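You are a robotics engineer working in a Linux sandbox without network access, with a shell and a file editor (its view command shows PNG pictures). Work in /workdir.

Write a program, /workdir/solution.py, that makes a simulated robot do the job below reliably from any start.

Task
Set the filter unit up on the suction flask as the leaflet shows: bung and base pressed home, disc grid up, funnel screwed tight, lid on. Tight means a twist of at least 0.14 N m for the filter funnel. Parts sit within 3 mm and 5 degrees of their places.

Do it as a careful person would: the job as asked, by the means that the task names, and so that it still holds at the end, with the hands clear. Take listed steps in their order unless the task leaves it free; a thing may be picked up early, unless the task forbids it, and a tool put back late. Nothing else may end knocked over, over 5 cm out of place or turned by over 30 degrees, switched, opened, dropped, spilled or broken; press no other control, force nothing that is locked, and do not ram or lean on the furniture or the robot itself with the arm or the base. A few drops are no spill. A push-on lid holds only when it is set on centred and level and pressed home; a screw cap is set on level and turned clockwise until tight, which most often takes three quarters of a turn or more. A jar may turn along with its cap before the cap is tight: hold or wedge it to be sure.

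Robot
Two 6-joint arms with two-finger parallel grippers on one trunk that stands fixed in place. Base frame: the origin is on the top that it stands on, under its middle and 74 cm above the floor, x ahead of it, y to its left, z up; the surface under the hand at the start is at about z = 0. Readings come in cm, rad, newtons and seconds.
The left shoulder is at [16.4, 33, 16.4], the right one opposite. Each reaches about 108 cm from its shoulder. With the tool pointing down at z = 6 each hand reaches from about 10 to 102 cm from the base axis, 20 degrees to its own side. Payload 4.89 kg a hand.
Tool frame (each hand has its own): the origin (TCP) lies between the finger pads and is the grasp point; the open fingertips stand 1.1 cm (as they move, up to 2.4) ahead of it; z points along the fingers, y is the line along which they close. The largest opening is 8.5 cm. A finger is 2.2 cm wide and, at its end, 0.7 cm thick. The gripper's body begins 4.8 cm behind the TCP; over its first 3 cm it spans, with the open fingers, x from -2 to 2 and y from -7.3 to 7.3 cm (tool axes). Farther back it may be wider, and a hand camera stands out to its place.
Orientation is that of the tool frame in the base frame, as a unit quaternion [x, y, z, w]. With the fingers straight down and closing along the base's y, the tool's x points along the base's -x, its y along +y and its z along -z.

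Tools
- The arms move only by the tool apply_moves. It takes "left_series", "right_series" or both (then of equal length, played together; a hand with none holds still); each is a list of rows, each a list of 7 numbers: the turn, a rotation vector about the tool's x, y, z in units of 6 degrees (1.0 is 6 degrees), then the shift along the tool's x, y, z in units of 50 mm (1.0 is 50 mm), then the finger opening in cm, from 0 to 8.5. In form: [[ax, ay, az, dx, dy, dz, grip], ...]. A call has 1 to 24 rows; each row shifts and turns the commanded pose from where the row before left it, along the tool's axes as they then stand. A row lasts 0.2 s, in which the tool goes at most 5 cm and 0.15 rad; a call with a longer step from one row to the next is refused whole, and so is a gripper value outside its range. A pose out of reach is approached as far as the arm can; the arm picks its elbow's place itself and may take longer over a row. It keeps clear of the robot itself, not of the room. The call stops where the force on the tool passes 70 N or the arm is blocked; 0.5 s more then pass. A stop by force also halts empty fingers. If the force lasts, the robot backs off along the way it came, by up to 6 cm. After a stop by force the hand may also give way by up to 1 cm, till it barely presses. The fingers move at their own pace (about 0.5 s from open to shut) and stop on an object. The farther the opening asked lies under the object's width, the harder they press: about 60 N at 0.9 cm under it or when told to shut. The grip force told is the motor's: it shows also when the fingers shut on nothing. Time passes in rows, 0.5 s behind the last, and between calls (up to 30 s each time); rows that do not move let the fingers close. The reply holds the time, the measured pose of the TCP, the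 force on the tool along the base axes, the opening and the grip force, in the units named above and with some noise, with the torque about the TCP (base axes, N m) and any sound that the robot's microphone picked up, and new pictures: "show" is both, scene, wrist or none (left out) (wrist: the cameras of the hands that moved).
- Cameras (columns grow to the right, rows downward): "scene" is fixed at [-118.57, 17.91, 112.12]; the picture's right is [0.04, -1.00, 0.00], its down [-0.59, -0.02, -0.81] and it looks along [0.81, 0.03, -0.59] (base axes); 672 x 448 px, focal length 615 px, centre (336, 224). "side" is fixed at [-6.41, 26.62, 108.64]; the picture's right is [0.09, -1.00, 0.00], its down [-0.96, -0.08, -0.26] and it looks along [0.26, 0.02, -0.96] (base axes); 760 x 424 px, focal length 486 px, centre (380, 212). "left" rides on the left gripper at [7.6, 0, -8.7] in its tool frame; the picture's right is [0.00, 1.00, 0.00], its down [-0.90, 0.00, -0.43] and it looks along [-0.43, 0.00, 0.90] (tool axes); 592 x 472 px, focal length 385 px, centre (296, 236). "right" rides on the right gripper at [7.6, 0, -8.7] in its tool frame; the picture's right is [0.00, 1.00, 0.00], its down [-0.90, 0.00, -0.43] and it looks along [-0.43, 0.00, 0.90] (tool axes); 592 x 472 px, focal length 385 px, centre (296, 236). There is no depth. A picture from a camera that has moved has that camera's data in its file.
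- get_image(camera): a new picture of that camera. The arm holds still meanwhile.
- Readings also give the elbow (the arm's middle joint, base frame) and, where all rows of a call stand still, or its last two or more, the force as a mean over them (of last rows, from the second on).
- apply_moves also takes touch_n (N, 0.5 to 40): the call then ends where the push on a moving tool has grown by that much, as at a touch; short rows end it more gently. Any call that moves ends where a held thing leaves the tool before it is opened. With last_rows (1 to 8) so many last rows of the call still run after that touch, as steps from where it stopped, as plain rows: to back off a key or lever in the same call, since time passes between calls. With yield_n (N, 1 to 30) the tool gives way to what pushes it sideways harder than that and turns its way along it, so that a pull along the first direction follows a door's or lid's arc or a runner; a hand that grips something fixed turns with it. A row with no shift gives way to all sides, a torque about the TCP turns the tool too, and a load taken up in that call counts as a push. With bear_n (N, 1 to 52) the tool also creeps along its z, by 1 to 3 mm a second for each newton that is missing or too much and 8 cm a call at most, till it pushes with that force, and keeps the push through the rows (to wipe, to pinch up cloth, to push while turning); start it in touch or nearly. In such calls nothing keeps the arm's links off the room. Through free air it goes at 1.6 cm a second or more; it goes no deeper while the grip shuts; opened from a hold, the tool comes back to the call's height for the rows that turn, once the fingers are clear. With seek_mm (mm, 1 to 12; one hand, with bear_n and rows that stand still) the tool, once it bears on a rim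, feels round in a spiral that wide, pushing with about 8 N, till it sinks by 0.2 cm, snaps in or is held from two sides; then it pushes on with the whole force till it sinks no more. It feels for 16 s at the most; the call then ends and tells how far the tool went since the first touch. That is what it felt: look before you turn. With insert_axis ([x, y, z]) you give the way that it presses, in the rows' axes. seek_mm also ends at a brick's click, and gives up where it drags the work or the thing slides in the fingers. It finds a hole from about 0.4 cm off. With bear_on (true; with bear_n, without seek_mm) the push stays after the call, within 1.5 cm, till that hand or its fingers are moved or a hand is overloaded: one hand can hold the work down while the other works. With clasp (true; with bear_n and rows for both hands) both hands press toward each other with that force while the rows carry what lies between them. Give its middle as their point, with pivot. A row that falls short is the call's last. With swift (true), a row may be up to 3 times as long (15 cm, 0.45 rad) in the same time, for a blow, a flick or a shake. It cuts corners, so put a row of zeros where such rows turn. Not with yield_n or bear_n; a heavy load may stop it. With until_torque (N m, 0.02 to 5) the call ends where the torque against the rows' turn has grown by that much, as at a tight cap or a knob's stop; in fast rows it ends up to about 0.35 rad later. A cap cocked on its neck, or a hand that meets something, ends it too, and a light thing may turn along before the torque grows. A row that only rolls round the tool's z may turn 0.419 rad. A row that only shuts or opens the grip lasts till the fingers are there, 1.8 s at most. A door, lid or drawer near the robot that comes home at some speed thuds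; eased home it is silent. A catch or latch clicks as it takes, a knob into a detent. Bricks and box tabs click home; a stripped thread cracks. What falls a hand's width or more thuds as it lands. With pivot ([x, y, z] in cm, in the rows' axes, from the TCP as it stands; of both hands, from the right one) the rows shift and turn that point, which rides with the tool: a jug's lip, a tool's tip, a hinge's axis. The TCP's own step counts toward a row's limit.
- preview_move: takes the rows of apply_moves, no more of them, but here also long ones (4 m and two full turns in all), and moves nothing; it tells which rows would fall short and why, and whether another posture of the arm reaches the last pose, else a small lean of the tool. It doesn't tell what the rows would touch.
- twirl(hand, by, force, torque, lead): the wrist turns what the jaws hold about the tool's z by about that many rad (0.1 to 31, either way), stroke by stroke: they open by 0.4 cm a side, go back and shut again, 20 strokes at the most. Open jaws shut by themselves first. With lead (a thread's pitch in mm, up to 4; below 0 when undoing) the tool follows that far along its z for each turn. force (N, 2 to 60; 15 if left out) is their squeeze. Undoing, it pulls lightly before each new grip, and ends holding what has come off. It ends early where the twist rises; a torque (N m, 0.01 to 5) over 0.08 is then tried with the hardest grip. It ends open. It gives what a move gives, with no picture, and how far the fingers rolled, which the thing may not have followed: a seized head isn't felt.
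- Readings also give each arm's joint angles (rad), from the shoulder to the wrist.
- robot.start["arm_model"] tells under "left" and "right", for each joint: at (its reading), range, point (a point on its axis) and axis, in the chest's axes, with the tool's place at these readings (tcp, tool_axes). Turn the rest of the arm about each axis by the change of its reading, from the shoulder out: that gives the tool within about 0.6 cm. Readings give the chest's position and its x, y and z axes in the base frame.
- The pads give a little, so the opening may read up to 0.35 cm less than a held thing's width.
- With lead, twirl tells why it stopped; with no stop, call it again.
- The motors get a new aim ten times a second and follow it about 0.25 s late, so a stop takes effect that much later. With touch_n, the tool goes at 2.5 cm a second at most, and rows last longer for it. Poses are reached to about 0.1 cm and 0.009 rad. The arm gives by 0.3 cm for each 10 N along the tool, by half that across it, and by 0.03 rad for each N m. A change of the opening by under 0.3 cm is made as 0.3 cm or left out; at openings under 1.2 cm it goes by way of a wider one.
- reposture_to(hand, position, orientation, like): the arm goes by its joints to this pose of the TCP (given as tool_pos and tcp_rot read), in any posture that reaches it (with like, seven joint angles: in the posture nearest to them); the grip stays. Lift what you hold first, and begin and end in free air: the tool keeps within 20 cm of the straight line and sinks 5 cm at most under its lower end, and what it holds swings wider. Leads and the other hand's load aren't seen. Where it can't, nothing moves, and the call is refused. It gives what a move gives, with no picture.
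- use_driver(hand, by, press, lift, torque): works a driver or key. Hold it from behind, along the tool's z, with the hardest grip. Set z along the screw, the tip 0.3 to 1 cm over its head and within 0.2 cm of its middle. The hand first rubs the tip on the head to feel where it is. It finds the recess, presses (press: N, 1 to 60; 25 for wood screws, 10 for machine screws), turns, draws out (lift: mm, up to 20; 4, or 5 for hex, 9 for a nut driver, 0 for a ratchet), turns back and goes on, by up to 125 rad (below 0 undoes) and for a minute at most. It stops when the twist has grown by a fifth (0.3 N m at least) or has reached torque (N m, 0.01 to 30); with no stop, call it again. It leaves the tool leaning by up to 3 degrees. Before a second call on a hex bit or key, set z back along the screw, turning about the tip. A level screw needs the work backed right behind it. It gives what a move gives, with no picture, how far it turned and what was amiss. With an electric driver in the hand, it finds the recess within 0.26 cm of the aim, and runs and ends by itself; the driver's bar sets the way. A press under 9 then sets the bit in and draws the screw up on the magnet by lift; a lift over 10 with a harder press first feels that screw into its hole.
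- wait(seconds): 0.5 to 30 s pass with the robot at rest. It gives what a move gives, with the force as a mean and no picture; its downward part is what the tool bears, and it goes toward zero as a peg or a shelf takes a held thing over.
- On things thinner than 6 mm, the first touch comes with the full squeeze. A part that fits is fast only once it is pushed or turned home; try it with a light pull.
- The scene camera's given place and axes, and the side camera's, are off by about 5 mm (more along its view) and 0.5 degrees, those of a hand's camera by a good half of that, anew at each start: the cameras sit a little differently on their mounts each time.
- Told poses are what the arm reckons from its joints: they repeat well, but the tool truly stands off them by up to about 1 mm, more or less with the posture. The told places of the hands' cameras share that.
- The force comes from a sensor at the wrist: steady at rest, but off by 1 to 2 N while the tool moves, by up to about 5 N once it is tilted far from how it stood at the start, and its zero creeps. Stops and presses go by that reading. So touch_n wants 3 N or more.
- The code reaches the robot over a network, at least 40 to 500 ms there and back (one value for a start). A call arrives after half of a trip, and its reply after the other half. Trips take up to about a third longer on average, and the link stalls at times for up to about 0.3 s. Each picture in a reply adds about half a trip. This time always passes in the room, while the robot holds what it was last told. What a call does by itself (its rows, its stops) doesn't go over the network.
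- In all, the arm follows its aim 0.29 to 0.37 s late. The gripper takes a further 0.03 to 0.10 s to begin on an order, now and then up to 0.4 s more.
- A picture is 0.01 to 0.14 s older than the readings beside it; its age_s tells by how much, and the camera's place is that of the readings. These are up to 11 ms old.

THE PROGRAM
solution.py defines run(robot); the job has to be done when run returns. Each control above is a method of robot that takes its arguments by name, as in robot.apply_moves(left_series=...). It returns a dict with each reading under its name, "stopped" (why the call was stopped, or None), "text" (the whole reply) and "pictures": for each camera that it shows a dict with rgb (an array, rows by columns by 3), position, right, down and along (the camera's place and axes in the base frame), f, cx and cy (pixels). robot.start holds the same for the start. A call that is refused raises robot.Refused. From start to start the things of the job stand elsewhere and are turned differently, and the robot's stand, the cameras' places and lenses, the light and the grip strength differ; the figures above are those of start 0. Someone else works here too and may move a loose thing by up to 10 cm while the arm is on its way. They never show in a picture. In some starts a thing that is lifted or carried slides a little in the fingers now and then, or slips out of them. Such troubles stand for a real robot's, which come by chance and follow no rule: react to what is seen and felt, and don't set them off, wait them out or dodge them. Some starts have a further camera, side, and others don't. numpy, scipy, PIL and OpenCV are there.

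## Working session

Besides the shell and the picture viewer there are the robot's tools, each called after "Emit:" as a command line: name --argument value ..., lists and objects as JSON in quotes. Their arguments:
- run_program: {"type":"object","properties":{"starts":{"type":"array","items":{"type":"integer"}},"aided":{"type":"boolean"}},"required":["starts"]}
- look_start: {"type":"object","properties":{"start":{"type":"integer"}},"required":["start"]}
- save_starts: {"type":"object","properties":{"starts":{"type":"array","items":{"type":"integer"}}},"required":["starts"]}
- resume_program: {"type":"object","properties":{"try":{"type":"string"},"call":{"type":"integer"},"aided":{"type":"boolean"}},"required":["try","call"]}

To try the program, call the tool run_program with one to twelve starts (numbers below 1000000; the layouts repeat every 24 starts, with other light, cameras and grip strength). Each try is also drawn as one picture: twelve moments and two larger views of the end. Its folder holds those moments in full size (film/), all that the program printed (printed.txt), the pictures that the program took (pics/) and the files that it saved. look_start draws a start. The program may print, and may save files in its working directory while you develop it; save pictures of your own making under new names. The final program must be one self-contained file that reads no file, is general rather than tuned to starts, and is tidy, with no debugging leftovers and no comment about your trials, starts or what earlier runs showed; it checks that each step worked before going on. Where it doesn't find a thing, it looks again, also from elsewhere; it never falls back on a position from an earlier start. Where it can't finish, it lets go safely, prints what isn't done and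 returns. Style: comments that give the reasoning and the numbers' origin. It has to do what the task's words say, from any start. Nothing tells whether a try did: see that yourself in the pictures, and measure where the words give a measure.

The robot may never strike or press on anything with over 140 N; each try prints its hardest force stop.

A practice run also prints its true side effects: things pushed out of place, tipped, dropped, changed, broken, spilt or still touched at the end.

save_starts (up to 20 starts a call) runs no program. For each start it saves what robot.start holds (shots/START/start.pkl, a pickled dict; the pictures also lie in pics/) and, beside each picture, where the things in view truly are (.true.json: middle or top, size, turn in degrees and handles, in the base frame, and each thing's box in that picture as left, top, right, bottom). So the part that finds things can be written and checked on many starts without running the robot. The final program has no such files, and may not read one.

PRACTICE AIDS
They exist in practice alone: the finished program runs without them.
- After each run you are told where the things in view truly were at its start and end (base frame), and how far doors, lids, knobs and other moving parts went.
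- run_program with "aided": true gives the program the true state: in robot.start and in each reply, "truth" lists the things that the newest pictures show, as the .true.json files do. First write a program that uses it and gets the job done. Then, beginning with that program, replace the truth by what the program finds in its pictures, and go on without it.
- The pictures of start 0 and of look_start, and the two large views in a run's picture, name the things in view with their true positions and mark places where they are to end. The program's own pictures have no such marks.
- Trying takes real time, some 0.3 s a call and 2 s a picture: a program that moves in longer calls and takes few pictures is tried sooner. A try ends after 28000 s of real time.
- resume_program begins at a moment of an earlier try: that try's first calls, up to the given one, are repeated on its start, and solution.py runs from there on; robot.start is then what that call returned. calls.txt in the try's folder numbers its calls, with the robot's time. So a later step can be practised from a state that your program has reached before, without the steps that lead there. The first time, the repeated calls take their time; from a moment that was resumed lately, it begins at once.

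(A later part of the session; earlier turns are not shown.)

```bash
cd /workdir; cat > /tmp/sum.py <<'E'
import pickle,json,glob
for i in range(24):
    s=pickle.load(open(f'shots/{i}/start.pkl','rb'))
    T={}
    for f in glob.glob(f'shots/{i}/pics/*.true.json'):
        c=f.split('_')[-1].split('.')[0]
        for t in json.load(open(f))['things']:
            T.setdefault(t['name'],[t,[]])[1].append(c)
    print('==',i,'L',s['left_tool_pos'],'R',s['right_tool_pos'],'bases',s['arm_model']['left']['point'][0],s['arm_model']['right']['point'][0],s['chest position'],{c:(list(p['position']),p['rgb'].shape[:2],p['f']) for c,p in s['pictures'].items() if c in('scene','side')}.__repr__().replace('np.float64',''))
    for n,(t,c) in sorted(T.items()):
        print('   ',n,t['centre'],t['size'],t['yaw'],t['tilt'],t['foot_top_z'],sorted(c),{k:v for k,v in t.items() if k not in('name','centre','size','yaw','tilt','foot_top_z','box')})
E
python3 /tmp/sum.py
```

```text
== 0 L [44.08, 65.5, 30.74] R [46.55, 9.35, 28.54] bases [6.0, 42.0, 0.0] [6.0, -42.0, 0.0] [0.0, 0.01, 16.41] {'scene': ([(-118.57), (17.91), (112.12)], (448, 672), 615.4), 'side': ([(-6.41), (26.62), (108.64)], (424, 760), 485.7)}
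    filter base [11.2, 25.2, 2.8] [5.6, 5.6, 8.2] 159.0 90 [0.0, 5.6] ['left', 'right', 'scene', 'side'] {}
    filter disc [3.7, -13.1, 0.5] [4.1, 4.1, 0.9] 114.0 0 [0.0, 0.9] ['left', 'right', 'scene', 'side'] {}
    filter funnel [16.0, 1.0, 2.8] [5.8, 5.8, 7.8] -71.0 91 [-0.1, 5.8] ['left', 'right', 'scene', 'side'] {}
    filter leaflet [36.9, -7.1, 13.3] [42.0, 19.3, 26.5] -145.0 0 [0.0, 26.5] ['left', 'right', 'scene', 'side'] {}
    funnel lid [6.6, 10.3, 1.3] [5.7, 5.7, 2.6] -42.0 0 [0.0, 2.6] ['left', 'right', 'scene', 'side'] {}
    new plate [53.7, 79.2, 0.5] [5.4, 5.4, 0.9] -135.0 0 [0.0, 0.9] ['left', 'right', 'scene', 'side'] {}
    scrap tray [55.9, 61.5, 1.4] [15.0, 11.5, 2.8] -135.0 0 [0.0, 2.8] ['left', 'right', 'scene', 'side'] {}
    silicone bung [-7.3, 11.2, 1.4] [4.2, 4.2, 2.7] -85.0 0 [0.0, 2.7] ['left', 'right', 'scene', 'side'] {}
    stem holder [25.8, 25.8, 1.8] [7.0, 7.0, 3.6] -135.0 0 [0.0, 3.6] ['left', 'right', 'scene', 'side'] {}
    suction flask [23.6, 10.6, 5.5] [9.2, 8.7, 11.0] 142.0 0 [0.0, 11.0] ['left', 'right', 'scene', 'side'] {}
== 1 L [38.0, 52.38, 35.83] R [38.46, 5.57, 29.9] bases [6.0, 42.0, 0.0] [6.0, -42.0, 0.0] [-0.0, 0.01, 16.39] {'scene': ([(-15.4), (-24.0), (80.01)], (448, 672), 514.2), 'side': ([(29.33), (12.21), (102.63)], (424, 760), 582.5)}
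    filter base [11.5, 20.7, 2.8] [5.6, 5.6, 8.2] -24.0 90 [0.0, 5.6] ['left', 'right', 'scene', 'side'] {}
    filter disc [36.3, 42.4, 0.5] [4.1, 4.1, 0.9] 43.0 0 [0.0, 0.9] ['left', 'right', 'scene', 'side'] {}
    filter funnel [36.6, 24.6, 2.8] [5.8, 5.8, 7.8] 80.0 91 [-0.1, 5.8] ['left', 'right', 'scene', 'side'] {}
    filter leaflet [58.9, 25.9, 13.3] [42.0, 19.3, 26.5] -98.0 0 [0.0, 26.5] ['left', 'right', 'scene', 'side'] {}
    funnel lid [13.6, 10.9, 1.3] [5.7, 5.7, 2.6] -54.0 0 [0.0, 2.6] ['left', 'right', 'scene', 'side'] {}
    green oxygen sensor [24.0, -12.6, 4.3] [1.2, 1.2, 7.8] -90.0 0 [0.4, 8.2] ['left', 'right', 'scene', 'side'] {}
    sensor holder [24.0, -22.0, 2.5] [23.0, 5.6, 5.0] -90.0 0 [0.0, 5.0] ['left', 'right', 'scene', 'side'] {}
    silicone bung [22.3, 1.2, 1.4] [4.2, 4.2, 2.7] 24.0 0 [0.0, 2.7] ['left', 'right', 'scene', 'side'] {}
    stem holder [25.0, 51.5, 1.8] [7.0, 7.0, 3.6] -90.0 0 [0.0, 3.6] ['left', 'right', 'scene', 'side'] {}
    suction flask [26.1, 20.6, 5.5] [9.2, 8.7, 11.0] -11.0 0 [0.0, 11.0] ['left', 'right', 'scene', 'side'] {}
== 2 L [47.44, -0.28, 28.1] R [38.89, -51.73, 34.24] bases [6.0, 42.0, 0.0] [6.0, -42.0, 0.0] [0.0, -0.01, 16.39] {'scene': ([(53.36), (-102.21), (60.03)], (448, 672), 610.2), 'side': ([(50.13), (-23.92), (100.02)], (424, 760), 468.3)}
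    blue acidity sensor [60.3, -61.6, 4.3] [1.2, 1.2, 7.8] -45.0 0 [0.4, 8.2] ['left', 'right', 'scene', 'side'] {}
    filter base [34.1, -15.5, 2.8] [5.6, 5.6, 8.2] 6.0 90 [0.0, 5.6] ['left', 'right', 'scene', 'side'] {}
    filter disc [42.6, -35.7, 0.5] [4.1, 4.1, 0.9] 37.0 0 [0.0, 0.9] ['left', 'right', 'scene', 'side'] {}
    filter funnel [35.5, -58.4, 2.8] [5.8, 5.8, 7.8] -15.0 91 [-0.1, 5.8] ['left', 'right', 'scene', 'side'] {}
    filter leaflet [52.8, -4.3, 13.3] [42.0, 19.3, 26.5] -53.0 0 [0.0, 26.5] ['left', 'right', 'scene', 'side'] {}
    funnel lid [53.1, -32.6, 1.3] [5.7, 5.7, 2.6] 41.0 0 [0.0, 2.6] ['left', 'right', 'scene', 'side'] {}
    green oxygen sensor [57.7, -59.1, 4.3] [1.2, 1.2, 7.8] -45.0 0 [0.4, 8.2] ['left', 'right', 'scene', 'side'] {}
    red conductivity sensor [65.4, -66.7, 4.3] [1.2, 1.2, 7.8] -45.0 0 [0.4, 8.2] ['left', 'right', 'scene', 'side'] {}
    sensor holder [64.4, -65.7, 2.5] [23.0, 5.6, 5.0] -45.0 0 [0.0, 5.0] ['left', 'right', 'scene', 'side'] {}
    silicone bung [20.3, -20.6, 1.4] [4.2, 4.2, 2.7] -45.0 0 [0.0, 2.7] ['left', 'right', 'scene', 'side'] {}
    suction flask [24.7, -33.2, 5.5] [9.2, 8.7, 11.0] 147.0 0 [0.0, 11.0] ['left', 'right', 'scene', 'side'] {}
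    wiper shaft [67.9, -69.3, 5.5] [1.2, 1.2, 10.2] -45.0 0 [0.4, 10.6] ['left', 'right', 'scene', 'side'] {}
    yellow turbidity sensor [62.8, -64.2, 4.3] [1.2, 1.2, 7.8] -45.0 0 [0.4, 8.2] ['left', 'right', 'scene', 'side'] {}
== 3 L [38.62, -4.05, 33.8] R [50.49, -61.58, 29.82] bases [6.0, 42.0, 0.0] [6.0, -42.0, 0.0] [0.02, -0.01, 16.42] {'scene': ([(154.31), (-39.11), (86.36)], (448, 672), 615.4), 'side': ([(76.49), (-25.24), (104.81)], (424, 760), 356.2)}
    blue acidity sensor [14.0, 1.6, 4.3] [1.2, 1.2, 7.8] 135.0 0 [0.4, 8.2] ['left', 'right', 'scene', 'side'] {}
    filter base [54.9, -24.1, 2.8] [5.6, 5.6, 8.2] 128.0 90 [0.0, 5.6] ['left', 'right', 'scene', 'side'] {}
    filter disc [39.2, -41.0, 0.5] [4.1, 4.1, 0.9] 97.0 0 [0.0, 0.9] ['left', 'right', 'scene', 'side'] {}
    filter funnel [32.3, -29.3, 2.8] [5.8, 5.8, 7.8] -99.0 91 [-0.1, 5.8] ['left', 'right', 'scene', 'side'] {}
    filter leaflet [32.8, -63.1, 13.3] [42.0, 19.3, 26.5] 133.0 0 [0.0, 26.5] ['left', 'right', 'scene', 'side'] {}
    funnel lid [15.1, -24.3, 1.3] [5.7, 5.7, 2.6] 51.0 0 [0.0, 2.6] ['left', 'right', 'scene', 'side'] {}
    green oxygen sensor [16.5, -1.0, 4.3] [1.2, 1.2, 7.8] 135.0 0 [0.4, 8.2] ['left', 'right', 'scene', 'side'] {}
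    red conductivity sensor [8.9, 6.6, 4.3] [1.2, 1.2, 7.8] 135.0 0 [0.4, 8.2] ['left', 'right', 'scene', 'side'] {}
    sensor holder [9.9, 5.7, 2.5] [23.0, 5.6, 5.0] 135.0 0 [0.0, 5.0] ['left', 'right', 'scene', 'side'] {}
    silicone bung [45.7, -35.4, 1.4] [4.2, 4.2, 2.7] -127.0 0 [0.0, 2.7] ['left', 'right', 'scene', 'side'] {}
    stem holder [61.2, -47.0, 1.8] [7.0, 7.0, 3.6] 135.0 0 [0.0, 3.6] ['left', 'right', 'scene', 'side'] {}
    suction flask [69.9, -38.0, 5.5] [9.2, 8.7, 11.0] -39.0 0 [0.0, 11.0] ['left', 'right', 'scene', 'side'] {}
    wiper shaft [6.4, 9.2, 5.5] [1.2, 1.2, 10.2] 135.0 0 [0.4, 10.6] ['left', 'right', 'scene', 'side'] {}
    yellow turbidity sensor [11.5, 4.1, 4.3] [1.2, 1.2, 7.8] 135.0 0 [0.4, 8.2] ['left', 'right', 'scene', 'side'] {}
== 4 L [35.21, 54.6, 35.71] R [65.34, -28.23, 27.21] bases [6.0, 42.0, 0.0] [6.0, -42.0, 0.0] [0.0, 0.0, 16.4] {'scene': ([(142.83), (48.54), (72.81)], (448, 672), 541.1), 'side': ([(93.79), (0.91), (147.54)], (424, 760), 582.5)}
    filter base [55.4, 17.6, 2.8] [5.6, 5.6, 8.2] -116.0 90 [0.0, 5.6] ['left', 'right', 'scene', 'side'] {}
    filter disc [52.0, 51.8, 0.5] [4.1, 4.1, 0.9] 40.0 0 [0.0, 0.9] ['left', 'right', 'scene', 'side'] {}
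    filter funnel [37.8, 38.8, 2.8] [5.8, 5.8, 7.8] -20.0 91 [-0.1, 5.8] ['left', 'right', 'scene', 'side'] {}
    filter leaflet [38.3, 69.3, 13.3] [42.0, 19.3, 26.5] 41.0 0 [0.0, 26.5] ['left', 'right', 'scene', 'side'] {}
    funnel lid [65.7, 28.3, 1.3] [5.7, 5.7, 2.6] -75.0 0 [0.0, 2.6] ['left', 'right', 'scene', 'side'] {}
    silicone bung [63.7, 44.4, 1.4] [4.2, 4.2, 2.7] -69.0 0 [0.0, 2.7] ['left', 'right', 'scene', 'side'] {}
    suction flask [69.6, 62.3, 5.5] [9.2, 8.7, 11.0] -127.0 0 [0.0, 11.0] ['left', 'right', 'scene', 'side'] {}
== 5 L [56.08, -1.77, 33.41] R [37.62, -50.3, 33.08] bases [6.0, 42.0, 0.0] [6.0, -42.0, 0.0] [-0.0, -0.01, 16.39] {'scene': ([(145.2), (-42.43), (87.53)], (448, 672), 615.4), 'side': ([(96.34), (-26.72), (127.57)], (424, 760), 582.5)}
    filter base [58.1, -39.1, 2.8] [5.6, 5.6, 8.2] 55.0 90 [0.0, 5.6] ['left', 'right', 'scene', 'side'] {}
    filter disc [66.7, -26.6, 0.5] [4.1, 4.1, 0.9] 110.0 0 [0.0, 0.9] ['left', 'right', 'scene', 'side'] {}
    filter funnel [32.4, -34.6, 2.8] [5.8, 5.8, 7.8] 44.0 91 [-0.1, 5.8] ['left', 'right', 'scene', 'side'] {}
    filter leaflet [32.7, -60.5, 13.3] [42.0, 19.3, 26.5] 132.0 0 [0.0, 26.5] ['left', 'right', 'scene', 'side'] {}
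    funnel lid [26.0, -25.4, 1.3] [5.7, 5.7, 2.6] -165.0 0 [0.0, 2.6] ['left', 'right', 'scene', 'side'] {}
    green oxygen sensor [23.6, -8.1, 4.3] [1.2, 1.2, 7.8] 135.0 0 [0.4, 8.2] ['left', 'right', 'scene', 'side'] {}
    silicone bung [41.1, -21.3, 1.4] [4.2, 4.2, 2.7] -152.0 0 [0.0, 2.7] ['left', 'right', 'scene', 'side'] {}
    stem holder [68.2, -54.1, 1.8] [7.0, 7.0, 3.6] 135.0 0 [0.0, 3.6] ['left', 'right', 'scene', 'side'] {}
    suction flask [51.9, -53.0, 5.5] [9.2, 8.7, 11.0] -25.0 0 [0.0, 11.0] ['left', 'right', 'scene', 'side'] {}
== 6 L [56.08, -1.31, 32.73] R [39.37, -56.67, 27.55] bases [6.0, 42.0, 0.0] [6.0, -42.0, 0.0] [-0.0, 0.02, 16.39] {'scene': ([(138.28), (-70.88), (105.02)], (448, 672), 615.4), 'side': ([(99.07), (-29.77), (135.43)], (424, 760), 582.5)}
    filter base [60.3, -33.1, 2.8] [5.6, 5.6, 8.2] -140.0 90 [0.0, 5.6] ['left', 'right', 'scene', 'side'] {}
    filter disc [58.3, -46.6, 0.5] [4.1, 4.1, 0.9] 161.0 0 [0.0, 0.9] ['left', 'right', 'scene', 'side'] {}
    filter funnel [47.0, -12.5, 2.8] [5.8, 5.8, 7.8] -32.0 91 [-0.1, 5.8] ['left', 'right', 'scene', 'side'] {}
    filter leaflet [38.3, -70.0, 13.3] [42.0, 19.3, 26.5] 129.0 0 [0.0, 26.5] ['left', 'right', 'scene', 'side'] {}
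    funnel lid [42.7, -37.9, 1.3] [5.7, 5.7, 2.6] 84.0 0 [0.0, 2.6] ['left', 'right', 'scene', 'side'] {}
    green oxygen sensor [23.6, -8.1, 4.3] [1.2, 1.2, 7.8] 135.0 0 [0.4, 8.2] ['left', 'right', 'scene', 'side'] {}
    silicone bung [38.6, -18.6, 1.4] [4.2, 4.2, 2.7] 143.0 0 [0.0, 2.7] ['left', 'right', 'scene', 'side'] {}
    stem holder [68.2, -54.1, 1.8] [7.0, 7.0, 3.6] 135.0 0 [0.0, 3.6] ['left', 'right', 'scene', 'side'] {}
    suction flask [50.8, -24.7, 5.5] [9.2, 8.7, 11.0] -121.0 0 [0.0, 11.0] ['left', 'right', 'scene', 'side'] {}
== 7 L [47.41, -2.82, 29.06] R [50.13, -63.4, 27.04] bases [6.0, 42.0, 0.0] [6.0, -42.0, 0.0] [-0.01, -0.0, 16.4] {'scene': ([(120.66), (-32.66), (80.31)], (448, 672), 594.4), 'side': ([(98.48), (-35.81), (136.28)], (424, 760), 582.5)}
    blue acidity sensor [21.1, -5.5, 4.3] [1.2, 1.2, 7.8] 135.0 0 [0.4, 8.2] ['left', 'right', 'scene', 'side'] {}
    filter base [55.9, -52.0, 2.8] [5.6, 5.6, 8.2] -108.0 90 [0.0, 5.6] ['left', 'right', 'scene', 'side'] {}
    filter disc [71.3, -41.8, 0.5] [4.1, 4.1, 0.9] 89.0 0 [0.0, 0.9] ['left', 'right', 'scene', 'side'] {}
    filter funnel [41.8, -49.4, 2.8] [5.8, 5.8, 7.8] 24.0 91 [-0.1, 5.8] ['left', 'right', 'scene', 'side'] {}
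    filter leaflet [30.6, -69.0, 13.3] [42.0, 19.3, 26.5] 133.0 0 [0.0, 26.5] ['left', 'right', 'scene', 'side'] {}
    funnel lid [51.9, -15.2, 1.3] [5.7, 5.7, 2.6] 151.0 0 [0.0, 2.6] ['left', 'right', 'scene', 'side'] {}
    green oxygen sensor [23.6, -8.1, 4.3] [1.2, 1.2, 7.8] 135.0 0 [0.4, 8.2] ['left', 'right', 'scene', 'side'] {}
    red conductivity sensor [16.0, -0.4, 4.3] [1.2, 1.2, 7.8] 135.0 0 [0.4, 8.2] ['left', 'right', 'scene', 'side'] {}
    sensor holder [17.0, -1.4, 2.5] [23.0, 5.6, 5.0] 135.0 0 [0.0, 5.0] ['left', 'right', 'scene', 'side'] {}
    silicone bung [57.7, -23.2, 1.4] [4.2, 4.2, 2.7] -166.0 0 [0.0, 2.7] ['left', 'right', 'scene', 'side'] {}
    stem holder [68.2, -54.1, 1.8] [7.0, 7.0, 3.6] 135.0 0 [0.0, 3.6] ['left', 'right', 'scene', 'side'] {}
    suction flask [37.5, -35.9, 5.5] [9.2, 8.7, 11.0] 121.0 0 [0.0, 11.0] ['left', 'right', 'scene', 'side'] {}
    wiper shaft [13.4, 2.1, 5.5] [1.2, 1.2, 10.2] 135.0 0 [0.4, 10.6] ['left', 'right', 'scene', 'side'] {}
    yellow turbidity sensor [18.5, -3.0, 4.3] [1.2, 1.2, 7.8] 135.0 0 [0.4, 8.2] ['left', 'right', 'scene', 'side'] {}
== 8 L [61.09, -0.75, 29.67] R [21.51, -32.35, 30.79] bases [6.0, 42.0, 0.0] [6.0, -42.0, 0.0] [0.02, 0.0, 16.41] {'scene': ([(94.82), (-13.54), (79.2)], (448, 672), 588.9), 'side': ([(13.89), (-112.71), (103.09)], (424, 760), 582.5)}
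    filter base [17.4, -14.7, 2.8] [5.6, 5.6, 8.2] -144.0 90 [0.0, 5.6] ['left', 'right', 'scene', 'side'] {}
    filter disc [-2.9, -23.8, 0.5] [4.1, 4.1, 0.9] -111.0 0 [0.0, 0.9] ['left', 'right', 'scene', 'side'] {}
    filter funnel [25.7, -50.7, 2.8] [5.8, 5.8, 7.8] -175.0 91 [-0.1, 5.8] ['left', 'right', 'scene', 'side'] {}
    filter leaflet [39.2, -6.4, 13.3] [42.0, 19.3, 26.5] -55.0 0 [0.0, 26.5] ['left', 'right', 'scene', 'side'] {}
    funnel lid [44.2, -48.1, 1.3] [5.7, 5.7, 2.6] -85.0 0 [0.0, 2.6] ['left', 'right', 'scene', 'side'] {}
    silicone bung [10.2, -26.3, 1.4] [4.2, 4.2, 2.7] 23.0 0 [0.0, 2.7] ['left', 'right', 'scene', 'side'] {}
    stem holder [6.0, -13.1, 1.8] [7.0, 7.0, 3.6] -45.0 0 [0.0, 3.6] ['left', 'right', 'scene', 'side'] {}
    suction flask [20.6, -32.4, 5.5] [9.2, 8.7, 11.0] -45.0 0 [0.0, 11.0] ['left', 'right', 'scene', 'side'] {}
== 9 L [65.35, 28.26, 27.13] R [35.33, -48.24, 35.52] bases [6.0, 42.0, 0.0] [6.0, -42.0, 0.0] [-0.01, -0.02, 16.4] {'scene': ([(98.53), (-24.42), (99.38)], (448, 672), 526.9), 'side': ([(31.98), (-116.02), (41.42)], (424, 760), 564.5)}
    filter base [25.9, -4.8, 2.8] [5.6, 5.6, 8.2] 110.0 90 [0.0, 5.6] ['left', 'right', 'scene', 'side'] {}
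    filter disc [24.4, -21.8, 0.5] [4.1, 4.1, 0.9] 85.0 0 [0.0, 0.9] ['left', 'right', 'scene', 'side'] {}
    filter funnel [29.6, -58.5, 2.8] [5.8, 5.8, 7.8] -108.0 91 [-0.1, 5.8] ['left', 'right', 'scene', 'side'] {}
    filter leaflet [51.2, -4.1, 13.3] [42.0, 19.3, 26.5] -52.0 0 [0.0, 26.5] ['left', 'right', 'scene', 'side'] {}
    funnel lid [20.5, -38.6, 1.3] [5.7, 5.7, 2.6] -18.0 0 [0.0, 2.6] ['left', 'right', 'scene', 'side'] {}
    green oxygen sensor [61.2, -62.6, 4.3] [1.2, 1.2, 7.8] -45.0 0 [0.4, 8.2] ['left', 'right', 'scene', 'side'] {}
    silicone bung [39.4, -42.6, 1.4] [4.2, 4.2, 2.7] 98.0 0 [0.0, 2.7] ['left', 'right', 'scene', 'side'] {}
    suction flask [38.8, -27.0, 5.5] [9.2, 8.7, 11.0] -143.0 0 [0.0, 11.0] ['left', 'right', 'scene', 'side'] {}
== 10 L [55.82, -4.86, 32.53] R [20.76, -91.85, 33.86] bases [6.0, 42.0, 0.0] [6.0, -42.0, 0.0] [0.01, -0.0, 16.4] {'scene': ([(86.94), (-124.56), (107.04)], (448, 672), 615.4), 'side': ([(44.83), (-46.16), (117.3)], (424, 760), 582.5)}
    filter base [22.0, -13.0, 2.8] [5.6, 5.6, 8.2] -52.0 90 [0.0, 5.6] ['left', 'right', 'scene', 'side'] {}
    filter disc [18.9, -46.8, 0.5] [4.1, 4.1, 0.9] -43.0 0 [0.0, 0.9] ['left', 'right', 'scene', 'side'] {}
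    filter funnel [25.7, -34.9, 2.8] [5.8, 5.8, 7.8] 15.0 91 [-0.1, 5.8] ['left', 'right', 'scene', 'side'] {}
    filter leaflet [46.7, -7.5, 13.3] [42.0, 19.3, 26.5] -36.0 0 [0.0, 26.5] ['left', 'right', 'scene', 'side'] {}
    funnel lid [39.4, -56.1, 1.3] [5.7, 5.7, 2.6] -169.0 0 [0.0, 2.6] ['left', 'right', 'scene', 'side'] {}
    silicone bung [12.3, -30.8, 1.4] [4.2, 4.2, 2.7] -78.0 0 [0.0, 2.7] ['left', 'right', 'scene', 'side'] {}
    suction flask [33.8, -25.5, 5.5] [9.2, 8.7, 11.0] 101.0 0 [0.0, 11.0] ['left', 'right', 'scene', 'side'] {}
== 11 L [56.08, -1.39, 33.49] R [39.46, -54.71, 35.53] bases [6.0, 42.0, 0.0] [6.0, -42.0, 0.0] [0.02, 0.01, 16.41] {'scene': ([(143.13), (-44.84), (99.76)], (448, 672), 615.4), 'side': ([(63.25), (-31.97), (107.08)], (424, 760), 540.2)}
    filter base [72.7, -42.7, 4.7] [5.6, 5.6, 8.2] 169.0 0 [0.6, 8.8] ['left', 'right', 'scene', 'side'] {}
< truncated lines 123-143 >
...4.1, 0.9] 132.0 0 [0.0, 0.9] ['left', 'right', 'scene', 'side'] {}
    filter funnel [14.7, -52.8, 2.8] [5.8, 5.8, 7.8] -138.0 91 [-0.1, 5.8] ['left', 'right', 'scene', 'side'] {}
    filter leaflet [57.9, -19.3, 13.3] [42.0, 19.3, 26.5] -42.0 0 [0.0, 26.5] ['left', 'right', 'scene', 'side'] {}
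    funnel lid [34.0, -26.7, 1.3] [5.7, 5.7, 2.6] 43.0 0 [0.0, 2.6] ['left', 'right', 'scene', 'side'] {}
    silicone bung [52.8, -43.4, 1.4] [4.2, 4.2, 2.7] 22.0 0 [0.0, 2.7] ['left', 'right', 'scene', 'side'] {}
    suction flask [37.0, -44.4, 5.5] [9.2, 8.7, 11.0] 44.0 0 [0.0, 11.0] ['left', 'right', 'scene', 'side'] {}
== 14 L [40.48, 48.39, 32.89] R [47.48, 0.52, 27.0] bases [6.0, 42.0, 0.0] [6.0, -42.0, 0.0] [-0.0, -0.02, 16.4] {'scene': ([(-6.9), (-17.02), (82.14)], (448, 672), 530.1), 'side': ([(53.17), (4.44), (129.55)], (424, 760), 582.5)}
    blue acidity sensor [24.0, -26.2, 4.3] [1.2, 1.2, 7.8] -90.0 0 [0.4, 8.2] ['left', 'right', 'scene', 'side'] {}
    filter base [39.0, 26.5, 2.8] [5.6, 5.6, 8.2] 93.0 90 [0.0, 5.6] ['left', 'right', 'scene', 'side'] {}
    filter disc [19.5, 4.8, 0.5] [4.1, 4.1, 0.9] 83.0 0 [0.0, 0.9] ['left', 'right', 'scene', 'side'] {}
    filter funnel [13.7, 27.2, 2.8] [5.8, 5.8, 7.8] -148.0 91 [-0.1, 5.8] ['left', 'right', 'scene', 'side'] {}
    filter leaflet [58.0, 23.0, 13.3] [42.0, 19.3, 26.5] -81.0 0 [0.0, 26.5] ['left', 'right', 'scene', 'side'] {}
    funnel lid [39.5, 10.2, 1.3] [5.7, 5.7, 2.6] 24.0 0 [0.0, 2.6] ['left', 'right', 'scene', 'side'] {}
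    green oxygen sensor [24.0, -22.6, 4.3] [1.2, 1.2, 7.8] -90.0 0 [0.4, 8.2] ['left', 'right', 'scene', 'side'] {}
    silicone bung [9.9, 16.9, 1.4] [4.2, 4.2, 2.7] -62.0 0 [0.0, 2.7] ['left', 'right', 'scene', 'side'] {}
    stem holder [25.0, 41.5, 1.8] [7.0, 7.0, 3.6] -90.0 0 [0.0, 3.6] ['left', 'right', 'scene', 'side'] {}
    suction flask [20.1, 14.7, 5.5] [9.2, 8.7, 11.0] -98.0 0 [0.0, 11.0] ['left', 'right', 'scene', 'side'] {}
    yellow turbidity sensor [24.0, -29.8, 4.3] [1.2, 1.2, 7.8] -90.0 0 [0.4, 8.2] ['left', 'right', 'scene', 'side'] {}
== 15 L [29.53, 76.94, 36.6] R [47.42, 2.29, 31.62] bases [6.0, 42.0, 0.0] [6.0, -42.0, 0.0] [-0.0, -0.01, 16.4] {'scene': ([(11.59), (-17.07), (93.19)], (448, 672), 582.4), 'side': ([(29.17), (25.61), (144.48)], (424, 760), 582.5)}
    blue acidity sensor [24.0, -16.2, 4.3] [1.2, 1.2, 7.8] -90.0 0 [0.4, 8.2] ['left', 'right', 'scene', 'side'] {}
    filter base [13.9, 18.8, 2.8] [5.6, 5.6, 8.2] 60.0 90 [0.0, 5.6] ['left', 'right', 'scene', 'side'] {}
    filter disc [27.3, 42.9, 0.5] [4.1, 4.1, 0.9] -61.0 0 [0.0, 0.9] ['left', 'right', 'scene', 'side'] {}
    filter funnel [37.9, 35.5, 2.8] [5.8, 5.8, 7.8] -57.0 91 [-0.1, 5.8] ['left', 'right', 'scene', 'side'] {}
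    filter leaflet [58.8, 28.2, 13.3] [42.0, 19.3, 26.5] -87.0 0 [0.0, 26.5] ['left', 'right', 'scene', 'side'] {}
    funnel lid [26.9, -2.9, 1.3] [5.7, 5.7, 2.6] -87.0 0 [0.0, 2.6] ['left', 'right', 'scene', 'side'] {}
    green oxygen sensor [24.0, -12.6, 4.3] [1.2, 1.2, 7.8] -90.0 0 [0.4, 8.2] ['left', 'right', 'scene', 'side'] {}
    red conductivity sensor [24.0, -23.4, 4.3] [1.2, 1.2, 7.8] -90.0 0 [0.4, 8.2] ['left', 'right', 'scene', 'side'] {}
    scrap tray [21.0, 98.0, 1.4] [15.0, 11.5, 2.8] -90.0 0 [0.0, 2.8] ['left', 'right', 'scene', 'side'] {}
    silicone bung [26.7, 31.7, 1.4] [4.2, 4.2, 2.7] 2.0 0 [0.0, 2.7] ['left', 'right', 'scene', 'side'] {}
    stem holder [25.0, 51.5, 1.8] [7.0, 7.0, 3.6] -90.0 0 [0.0, 3.6] ['left', 'right', 'scene', 'side'] {}
    suction flask [25.6, 22.4, 5.5] [9.2, 8.7, 11.0] -163.0 0 [0.0, 11.0] ['left', 'right', 'scene', 'side'] {}
    yellow turbidity sensor [24.0, -19.8, 4.3] [1.2, 1.2, 7.8] -90.0 0 [0.4, 8.2] ['left', 'right', 'scene', 'side'] {}
== 16 L [50.66, 57.35, 34.94] R [65.32, -28.21, 27.2] bases [6.0, 42.0, 0.0] [6.0, -42.0, 0.0] [-0.0, -0.01, 16.42] {'scene': ([(133.68), (56.32), (128.38)], (448, 672), 615.4), 'side': ([(76.95), (20.75), (118.25)], (424, 760), 529.6)}
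    filter base [40.3, 46.4, 2.8] [5.6, 5.6, 8.2] -74.0 90 [0.0, 5.6] ['left', 'right', 'scene', 'side'] {}
    filter disc [38.4, 36.9, 0.5] [4.1, 4.1, 0.9] 116.0 0 [0.0, 0.9] ['left', 'right', 'scene', 'side'] {}
    filter funnel [63.9, 35.9, 2.8] [5.8, 5.8, 7.8] -41.0 91 [-0.1, 5.8] ['left', 'right', 'scene', 'side'] {}
    filter leaflet [37.5, 71.9, 13.3] [42.0, 19.3, 26.5] 54.0 0 [0.0, 26.5] ['left', 'right', 'scene', 'side'] {}
    funnel lid [72.1, 25.6, 1.3] [5.7, 5.7, 2.6] 118.0 0 [0.0, 2.6] ['left', 'right', 'scene', 'side'] {}
    silicone bung [47.1, 40.0, 1.4] [4.2, 4.2, 2.7] 21.0 0 [0.0, 2.7] ['left', 'right', 'scene', 'side'] {}
    suction flask [54.8, 21.4, 5.5] [9.2, 8.7, 11.0] -94.0 0 [0.0, 11.0] ['left', 'right', 'scene', 'side'] {}
== 17 L [38.88, -0.8, 37.6] R [23.58, -30.92, 34.18] bases [6.0, 42.0, 0.0] [6.0, -42.0, 0.0] [-0.0, 0.01, 16.39] {'scene': ([(40.72), (-97.13), (68.88)], (448, 672), 615.4), 'side': ([(30.78), (-21.58), (137.03)], (424, 760), 582.5)}
    filter base [28.7, -13.9, 2.8] [5.6, 5.6, 8.2] 5.0 90 [0.0, 5.6] ['left', 'right', 'scene', 'side'] {}
    filter disc [35.4, -41.2, 0.5] [4.1, 4.1, 0.9] 131.0 0 [0.0, 0.9] ['left', 'right', 'scene', 'side'] {}
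    filter funnel [50.0, -40.2, 2.8] [5.8, 5.8, 7.8] -124.0 91 [-0.1, 5.8] ['left', 'right', 'scene', 'side'] {}
    filter leaflet [47.0, 1.6, 13.3] [42.0, 19.3, 26.5] -40.0 0 [0.0, 26.5] ['left', 'right', 'scene', 'side'] {}
    funnel lid [41.3, -18.6, 1.3] [5.7, 5.7, 2.6] -93.0 0 [0.0, 2.6] ['left', 'right', 'scene', 'side'] {}
    silicone bung [27.3, -50.0, 1.4] [4.2, 4.2, 2.7] 68.0 0 [0.0, 2.7] ['left', 'right', 'scene', 'side'] {}
    stem holder [13.1, -13.1, 1.8] [7.0, 7.0, 3.6] -45.0 0 [0.0, 3.6] ['left', 'right', 'scene', 'side'] {}
    suction flask [19.5, -26.9, 5.5] [9.2, 8.7, 11.0] 23.0 0 [0.0, 11.0] ['left', 'right', 'scene', 'side'] {}
== 18 L [38.55, -4.64, 34.09] R [42.56, -55.19, 31.44] bases [6.0, 42.0, 0.0] [6.0, -42.0, 0.0] [-0.01, -0.01, 16.41] {'scene': ([(123.06), (-27.4), (87.2)], (448, 672), 615.4), 'side': ([(-14.28), (-22.59), (126.88)], (424, 760), 582.5)}
    blue acidity sensor [56.7, -58.1, 4.3] [1.2, 1.2, 7.8] -45.0 0 [0.4, 8.2] ['left', 'right', 'scene', 'side'] {}
    filter base [24.0, -8.1, 2.8] [5.6, 5.6, 8.2] -175.0 90 [0.0, 5.6] ['left', 'right', 'scene', 'side'] {}
    filter disc [36.7, -16.3, 0.5] [4.1, 4.1, 0.9] 21.0 0 [0.0, 0.9] ['left', 'right', 'scene', 'side'] {}
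    filter funnel [49.6, -34.3, 2.8] [5.8, 5.8, 7.8] -102.0 91 [-0.1, 5.8] ['left', 'right', 'scene', 'side'] {}
    filter leaflet [52.3, -5.1, 13.3] [42.0, 19.3, 26.5] -50.0 0 [0.0, 26.5] ['left', 'right', 'scene', 'side'] {}
    funnel lid [14.7, -21.8, 1.3] [5.7, 5.7, 2.6] -13.0 0 [0.0, 2.6] ['left', 'right', 'scene', 'side'] {}
    green oxygen sensor [54.2, -55.6, 4.3] [1.2, 1.2, 7.8] -45.0 0 [0.4, 8.2] ['left', 'right', 'scene', 'side'] {}
    red conductivity sensor [61.8, -63.2, 4.3] [1.2, 1.2, 7.8] -45.0 0 [0.4, 8.2] ['left', 'right', 'scene', 'side'] {}
    sensor holder [60.8, -62.2, 2.5] [23.0, 5.6, 5.0] -45.0 0 [0.0, 5.0] ['left', 'right', 'scene', 'side'] {}
    silicone bung [26.2, -49.8, 1.4] [4.2, 4.2, 2.7] -50.0 0 [0.0, 2.7] ['left', 'right', 'scene', 'side'] {}
    stem holder [9.5, -9.5, 1.8] [7.0, 7.0, 3.6] -45.0 0 [0.0, 3.6] ['left', 'right', 'scene', 'side'] {}
    suction flask [32.0, -31.2, 5.5] [9.2, 8.7, 11.0] -74.0 0 [0.0, 11.0] ['left', 'right', 'scene', 'side'] {}
    wiper brush [67.7, -69.0, 4.0] [2.8, 1.4, 2.8] -45.0 1 [2.6, 5.4] ['left', 'right', 'scene', 'side'] {}
    wiper shaft [64.4, -65.7, 5.5] [1.2, 1.2, 10.2] -45.0 0 [0.4, 10.6] ['left', 'right', 'scene', 'side'] {}
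    yellow turbidity sensor [59.3, -60.7, 4.3] [1.2, 1.2, 7.8] -45.0 0 [0.4, 8.2] ['left', 'right', 'scene', 'side'] {}
== 19 L [46.73, -8.25, 31.92] R [42.58, -47.96, 36.32] bases [6.0, 42.0, 0.0] [6.0, -42.0, 0.0] [0.02, 0.0, 16.39] {'scene': ([(98.53), (-49.09), (90.49)], (448, 672), 563.8), 'side': ([(38.38), (-25.84), (105.4)], (424, 760), 496.9)}
    blue acidity sensor [21.1, -5.5, 4.3] [1.2, 1.2, 7.8] 135.0 0 [0.4, 8.2] ['left', 'right', 'scene', 'side'] {}
    filter base [62.4, -29.9, 2.8] [5.6, 5.6, 8.2] 179.0 90 [0.0, 5.6] ['left', 'right', 'scene', 'side'] {}
    filter disc [71.7, -34.5, 0.5] [4.1, 4.1, 0.9] -79.0 0 [0.0, 0.9] ['left', 'right', 'scene', 'side'] {}
    filter funnel [40.8, -34.8, 2.8] [5.8, 5.8, 7.8] 165.0 91 [-0.1, 5.8] ['left', 'right', 'scene', 'side'] {}
    filter leaflet [32.9, -61.4, 13.3] [42.0, 19.3, 26.5] 133.0 0 [0.0, 26.5] ['left', 'right', 'scene', 'side'] {}
    funnel lid [25.5, -22.8, 1.3] [5.7, 5.7, 2.6] 61.0 0 [0.0, 2.6] ['left', 'right', 'scene', 'side'] {}
    green oxygen sensor [23.6, -8.1, 4.3] [1.2, 1.2, 7.8] 135.0 0 [0.4, 8.2] ['left', 'right', 'scene', 'side'] {}
    red conductivity sensor [16.0, -0.4, 4.3] [1.2, 1.2, 7.8] 135.0 0 [0.4, 8.2] ['left', 'right', 'scene', 'side'] {}
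    sensor holder [17.0, -1.4, 2.5] [23.0, 5.6, 5.0] 135.0 0 [0.0, 5.0] ['left', 'right', 'scene', 'side'] {}
    silicone bung [45.3, -12.6, 1.4] [4.2, 4.2, 2.7] 11.0 0 [0.0, 2.7] ['left', 'right', 'scene', 'side'] {}
    stem holder [68.2, -54.1, 1.8] [7.0, 7.0, 3.6] 135.0 0 [0.0, 3.6] ['left', 'right', 'scene', 'side'] {}
    suction flask [51.6, -51.1, 5.5] [9.2, 8.7, 11.0] -179.0 0 [0.0, 11.0] ['left', 'right', 'scene', 'side'] {}
    wiper shaft [13.4, 2.1, 5.5] [1.2, 1.2, 10.2] 135.0 0 [0.4, 10.6] ['left', 'right', 'scene', 'side'] {}
    yellow turbidity sensor [18.5, -3.0, 4.3] [1.2, 1.2, 7.8] 135.0 0 [0.4, 8.2] ['left', 'right', 'scene', 'side'] {}
== 20 L [46.15, 51.95, 34.64] R [65.33, -28.21, 27.18] bases [6.0, 42.0, 0.0] [6.0, -42.0, 0.0] [-0.01, 0.01, 16.41] {'scene': ([(126.8), (42.18), (89.72)], (448, 672), 554.6), 'side': ([(76.32), (21.39), (115.76)], (424, 760), 431.3)}
    filter base [42.7, 36.9, 2.8] [5.6, 5.6, 8.2] -86.0 90 [0.0, 5.6] ['left', 'right', 'scene', 'side'] {}
    filter disc [60.0, 37.8, 0.5] [4.1, 4.1, 0.9] -69.0 0 [0.0, 0.9] ['left', 'right', 'scene', 'side'] {}
    filter funnel [49.4, 44.2, 2.8] [5.8, 5.8, 7.8] 139.0 91 [-0.1, 5.8] ['left', 'right', 'scene', 'side'] {}
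    filter leaflet [32.3, 62.7, 13.3] [42.0, 19.3, 26.5] 42.0 0 [0.0, 26.5] ['left', 'right', 'scene', 'side'] {}
    funnel lid [75.8, 52.9, 1.3] [5.7, 5.7, 2.6] -11.0 0 [0.0, 2.6] ['left', 'right', 'scene', 'side'] {}
    silicone bung [76.4, 39.5, 1.4] [4.2, 4.2, 2.7] 77.0 0 [0.0, 2.7] ['left', 'right', 'scene', 'side'] {}
    stem holder [37.8, 23.7, 1.8] [7.0, 7.0, 3.6] 45.0 0 [0.0, 3.6] ['left', 'right', 'scene', 'side'] {}
    suction flask [62.6, 25.6, 5.5] [9.2, 8.7, 11.0] 54.0 0 [0.0, 11.0] ['left', 'right', 'scene', 'side'] {}
== 21 L [38.39, -5.56, 28.52] R [15.51, -79.71, 28.16] bases [6.0, 42.0, 0.0] [6.0, -42.0, 0.0] [0.01, 0.01, 16.4] {'scene': ([(101.42), (-45.59), (65.72)], (448, 672), 573.4), 'side': ([(-43.62), (-5.45), (64.29)], (424, 760), 582.5)}
    filter base [17.1, -35.4, 2.8] [5.6, 5.6, 8.2] 140.0 90 [0.0, 5.6] ['left', 'right', 'scene', 'side'] {}
    filter disc [24.4, -31.3, 0.5] [4.1, 4.1, 0.9] 134.0 0 [0.0, 0.9] ['left', 'right', 'scene', 'side'] {}
    filter funnel [40.9, -53.6, 2.8] [5.8, 5.8, 7.8] 100.0 91 [-0.1, 5.8] ['left', 'right', 'scene', 'side'] {}
    filter leaflet [48.3, -0.8, 13.3] [42.0, 19.3, 26.5] -41.0 0 [0.0, 26.5] ['left', 'right', 'scene', 'side'] {}
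    funnel lid [37.9, -37.4, 1.3] [5.7, 5.7, 2.6] -33.0 0 [0.0, 2.6] ['left', 'right', 'scene', 'side'] {}
    silicone bung [28.6, -14.8, 1.4] [4.2, 4.2, 2.7] 51.0 0 [0.0, 2.7] ['left', 'right', 'scene', 'side'] {}
    stem holder [9.5, -9.5, 1.8] [7.0, 7.0, 3.6] -45.0 0 [0.0, 3.6] ['left', 'right', 'scene', 'side'] {}
    suction flask [35.0, -23.3, 5.5] [9.2, 8.7, 11.0] 4.0 0 [0.0, 11.0] ['left', 'right', 'scene', 'side'] {}
== 22 L [46.61, -8.99, 28.21] R [44.19, -59.16, 29.37] bases [6.0, 42.0, 0.0] [6.0, -42.0, 0.0] [-0.01, -0.01, 16.39] {'scene': ([(79.85), (-91.72), (65.04)], (448, 672), 615.4), 'side': ([(8.64), (-31.16), (105.46)], (424, 760), 582.5)}
    blue acidity sensor [56.7, -58.1, 4.3] [1.2, 1.2, 7.8] -45.0 0 [0.4, 8.2] ['left', 'right', 'scene', 'side'] {}
    filter base [26.6, -6.2, 2.8] [5.6, 5.6, 8.2] 160.0 90 [0.0, 5.6] ['left', 'right', 'scene', 'side'] {}
    filter disc [14.0, -29.6, 0.5] [4.1, 4.1, 0.9] 80.0 0 [0.0, 0.9] ['left', 'right', 'scene', 'side'] {}
    filter funnel [49.3, -35.0, 2.8] [5.8, 5.8, 7.8] -140.0 91 [-0.1, 5.8] ['left', 'right', 'scene', 'side'] {}
    filter leaflet [50.1, -2.2, 13.3] [42.0, 19.3, 26.5] -55.0 0 [0.0, 26.5] ['left', 'right', 'scene', 'side'] {}
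    funnel lid [29.0, -48.0, 1.3] [5.7, 5.7, 2.6] 23.0 0 [0.0, 2.6] ['left', 'right', 'scene', 'side'] {}
    green oxygen sensor [54.2, -55.6, 4.3] [1.2, 1.2, 7.8] -45.0 0 [0.4, 8.2] ['left', 'right', 'scene', 'side'] {}
    red conductivity sensor [61.8, -63.2, 4.3] [1.2, 1.2, 7.8] -45.0 0 [0.4, 8.2] ['left', 'right', 'scene', 'side'] {}
    sensor holder [60.8, -62.2, 2.5] [23.0, 5.6, 5.0] -45.0 0 [0.0, 5.0] ['left', 'right', 'scene', 'side'] {}
    silicone bung [14.0, -19.1, 1.4] [4.2, 4.2, 2.7] 126.0 0 [0.0, 2.7] ['left', 'right', 'scene', 'side'] {}
    suction flask [32.5, -29.6, 5.5] [9.2, 8.7, 11.0] -165.0 0 [0.0, 11.0] ['left', 'right', 'scene', 'side'] {}
    wiper brush [67.7, -69.0, 4.0] [2.8, 1.4, 2.8] -45.0 1 [2.6, 5.4] ['left', 'right', 'scene', 'side'] {}
    wiper shaft [64.4, -65.7, 5.5] [1.2, 1.2, 10.2] -45.0 0 [0.4, 10.6] ['left', 'right', 'scene', 'side'] {}
    yellow turbidity sensor [59.3, -60.7, 4.3] [1.2, 1.2, 7.8] -45.0 0 [0.4, 8.2] ['left', 'right', 'scene', 'side'] {}
== 23 L [56.09, -0.75, 30.89] R [40.65, -44.51, 30.46] bases [6.0, 42.0, 0.0] [6.0, -42.0, 0.0] [-0.0, -0.0, 16.4] {'scene': ([(32.59), (-108.51), (66.95)], (448, 672), 597.6), 'side': ([(59.6), (-15.97), (100.62)], (424, 760), 582.5)}
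    blue acidity sensor [60.3, -68.7, 4.3] [1.2, 1.2, 7.8] -45.0 0 [0.4, 8.2] ['left', 'right', 'scene', 'side'] {}
    filter base [20.5, -44.3, 2.8] [5.6, 5.6, 8.2] -150.0 90 [0.0, 5.6] ['left', 'right', 'scene', 'side'] {}
    filter disc [40.3, -50.9, 0.5] [4.1, 4.1, 0.9] -42.0 0 [0.0, 0.9] ['left', 'right', 'scene', 'side'] {}
    filter funnel [46.6, -59.8, 2.8] [5.8, 5.8, 7.8] -168.0 91 [-0.1, 5.8] ['left', 'right', 'scene', 'side'] {}
    filter leaflet [43.4, -7.5, 13.3] [42.0, 19.3, 26.5] -47.0 0 [0.0, 26.5] ['left', 'right', 'scene', 'side'] {}
    funnel lid [49.5, -42.7, 1.3] [5.7, 5.7, 2.6] 125.0 0 [0.0, 2.6] ['left', 'right', 'scene', 'side'] {}
    green oxygen sensor [57.7, -66.2, 4.3] [1.2, 1.2, 7.8] -45.0 0 [0.4, 8.2] ['left', 'right', 'scene', 'side'] {}
    silicone bung [59.5, -42.8, 1.4] [4.2, 4.2, 2.7] -47.0 0 [0.0, 2.7] ['left', 'right', 'scene', 'side'] {}
    suction flask [38.7, -33.3, 5.5] [9.2, 8.7, 11.0] -107.0 0 [0.0, 11.0] ['left', 'right', 'scene', 'side'] {}
    yellow turbidity sensor [62.8, -71.3, 4.3] [1.2, 1.2, 7.8] -45.0 0 [0.4, 8.2] ['left', 'right', 'scene', 'side'] {}
```

```bash
cd /workdir; python3 /tmp/sum.py | sed "s/\['left', 'right', 'scene', 'side'\] {}//" | awk '/^== 11 /,/^== 14 /' | grep -v sensor | cut -c1-110; mkdir -p dev v; cat > dev/mont.py <<'E'
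import sys,cv2,numpy as np
def mont(ims,cols,w=None):
    if w: ims=[cv2.resize(i,(w,int(i.shape[0]*w/i.shape[1])),interpolation=cv2.INTER_AREA if w<i.shape[1] else cv2.INTER_CUBIC) for i in ims]
    H=max(i.shape[0] for i in ims);W=max(i.shape[1] for i in ims)
    rows=(len(ims)+cols-1)//cols
    out=np.zeros((rows*H,cols*W,3),np.uint8)
    for k,i in enumerate(ims):
        r,c=divmod(k,cols); out[r*H:r*H+i.shape[0],c*W:c*W+i.shape[1]]=i
    return out
if __name__=='__main__':
    out,cols,w=sys.argv[1],int(sys.argv[2]),int(sys.argv[3])
    ims=[]
    for f in sys.argv[4:]:
        i=cv2.imread(f); cv2.putText(i,f[-34:],(4,16),0,0.55,(0,255,255),1); ims.append(i)
    cv2.imwrite(out,mont(ims,cols,w))
E
python3 dev/mont.py v/m1.png 3 600 shots/{1,2,3,4,8,9,11,12,14}/pics/000_scene.png
```

```text
== 11 L [56.08, -1.39, 33.49] R [39.46, -54.71, 35.53] bases [6.0, 42.0, 0.0] [6.0, -42.0, 0.0] [0.02, 0.01, 1
    filter base [72.7, -42.7, 4.7] [5.6, 5.6, 8.2] 169.0 0 [0.6, 8.8] 
    filter disc [41.3, -24.4, 0.5] [4.1, 4.1, 0.9] -22.0 0 [0.0, 0.9] 
    filter funnel [50.3, -32.8, 2.8] [5.8, 5.8, 7.8] 175.0 91 [-0.1, 5.8] 
    filter leaflet [30.6, -64.5, 13.3] [42.0, 19.3, 26.5] 127.0 0 [0.0, 26.5] 
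    funnel lid [34.6, -32.5, 1.3] [5.7, 5.7, 2.6] 74.0 0 [0.0, 2.6] 
    silicone bung [28.6, -14.7, 1.4] [4.2, 4.2, 2.7] 3.0 0 [0.0, 2.7] 
    suction flask [49.8, -54.0, 5.5] [9.2, 8.7, 11.0] -105.0 0 [0.0, 11.0] 
== 12 L [38.38, -5.96, 36.75] R [30.02, -77.33, 33.91] bases [6.0, 42.0, 0.0] [6.0, -42.0, 0.0] [0.0, -0.0, 16
    filter base [14.7, -16.8, 2.8] [5.6, 5.6, 8.2] 51.0 90 [0.0, 5.6] 
    filter disc [25.3, -12.5, 0.5] [4.1, 4.1, 0.9] 162.0 0 [0.0, 0.9] 
    filter funnel [17.5, -28.7, 2.8] [5.8, 5.8, 7.8] -24.0 91 [-0.1, 5.8] 
    filter leaflet [53.9, -12.6, 13.3] [42.0, 19.3, 26.5] -28.0 0 [0.0, 26.5] 
    funnel lid [28.6, -35.9, 1.3] [5.7, 5.7, 2.6] -135.0 0 [0.0, 2.6] 
    silicone bung [33.6, -57.5, 1.4] [4.2, 4.2, 2.7] 0.0 0 [0.0, 2.7] 
    suction flask [30.4, -20.1, 5.5] [9.2, 8.7, 11.0] -45.0 0 [0.0, 11.0] 
== 13 L [56.05, -2.21, 24.76] R [16.88, -80.88, 31.08] bases [6.0, 42.0, 0.0] [6.0, -42.0, 0.0] [0.01, 0.01, 1
    filter base [21.3, -40.1, 2.8] [5.6, 5.6, 8.2] -20.0 90 [0.0, 5.6] 
    filter disc [23.5, -28.3, 0.5] [4.1, 4.1, 0.9] 132.0 0 [0.0, 0.9] 
    filter funnel [14.7, -52.8, 2.8] [5.8, 5.8, 7.8] -138.0 91 [-0.1, 5.8] 
    filter leaflet [57.9, -19.3, 13.3] [42.0, 19.3, 26.5] -42.0 0 [0.0, 26.5] 
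    funnel lid [34.0, -26.7, 1.3] [5.7, 5.7, 2.6] 43.0 0 [0.0, 2.6] 
    silicone bung [52.8, -43.4, 1.4] [4.2, 4.2, 2.7] 22.0 0 [0.0, 2.7] 
    suction flask [37.0, -44.4, 5.5] [9.2, 8.7, 11.0] 44.0 0 [0.0, 11.0] 
== 14 L [40.48, 48.39, 32.89] R [47.48, 0.52, 27.0] bases [6.0, 42.0, 0.0] [6.0, -42.0, 0.0] [-0.0, -0.02, 16.
```

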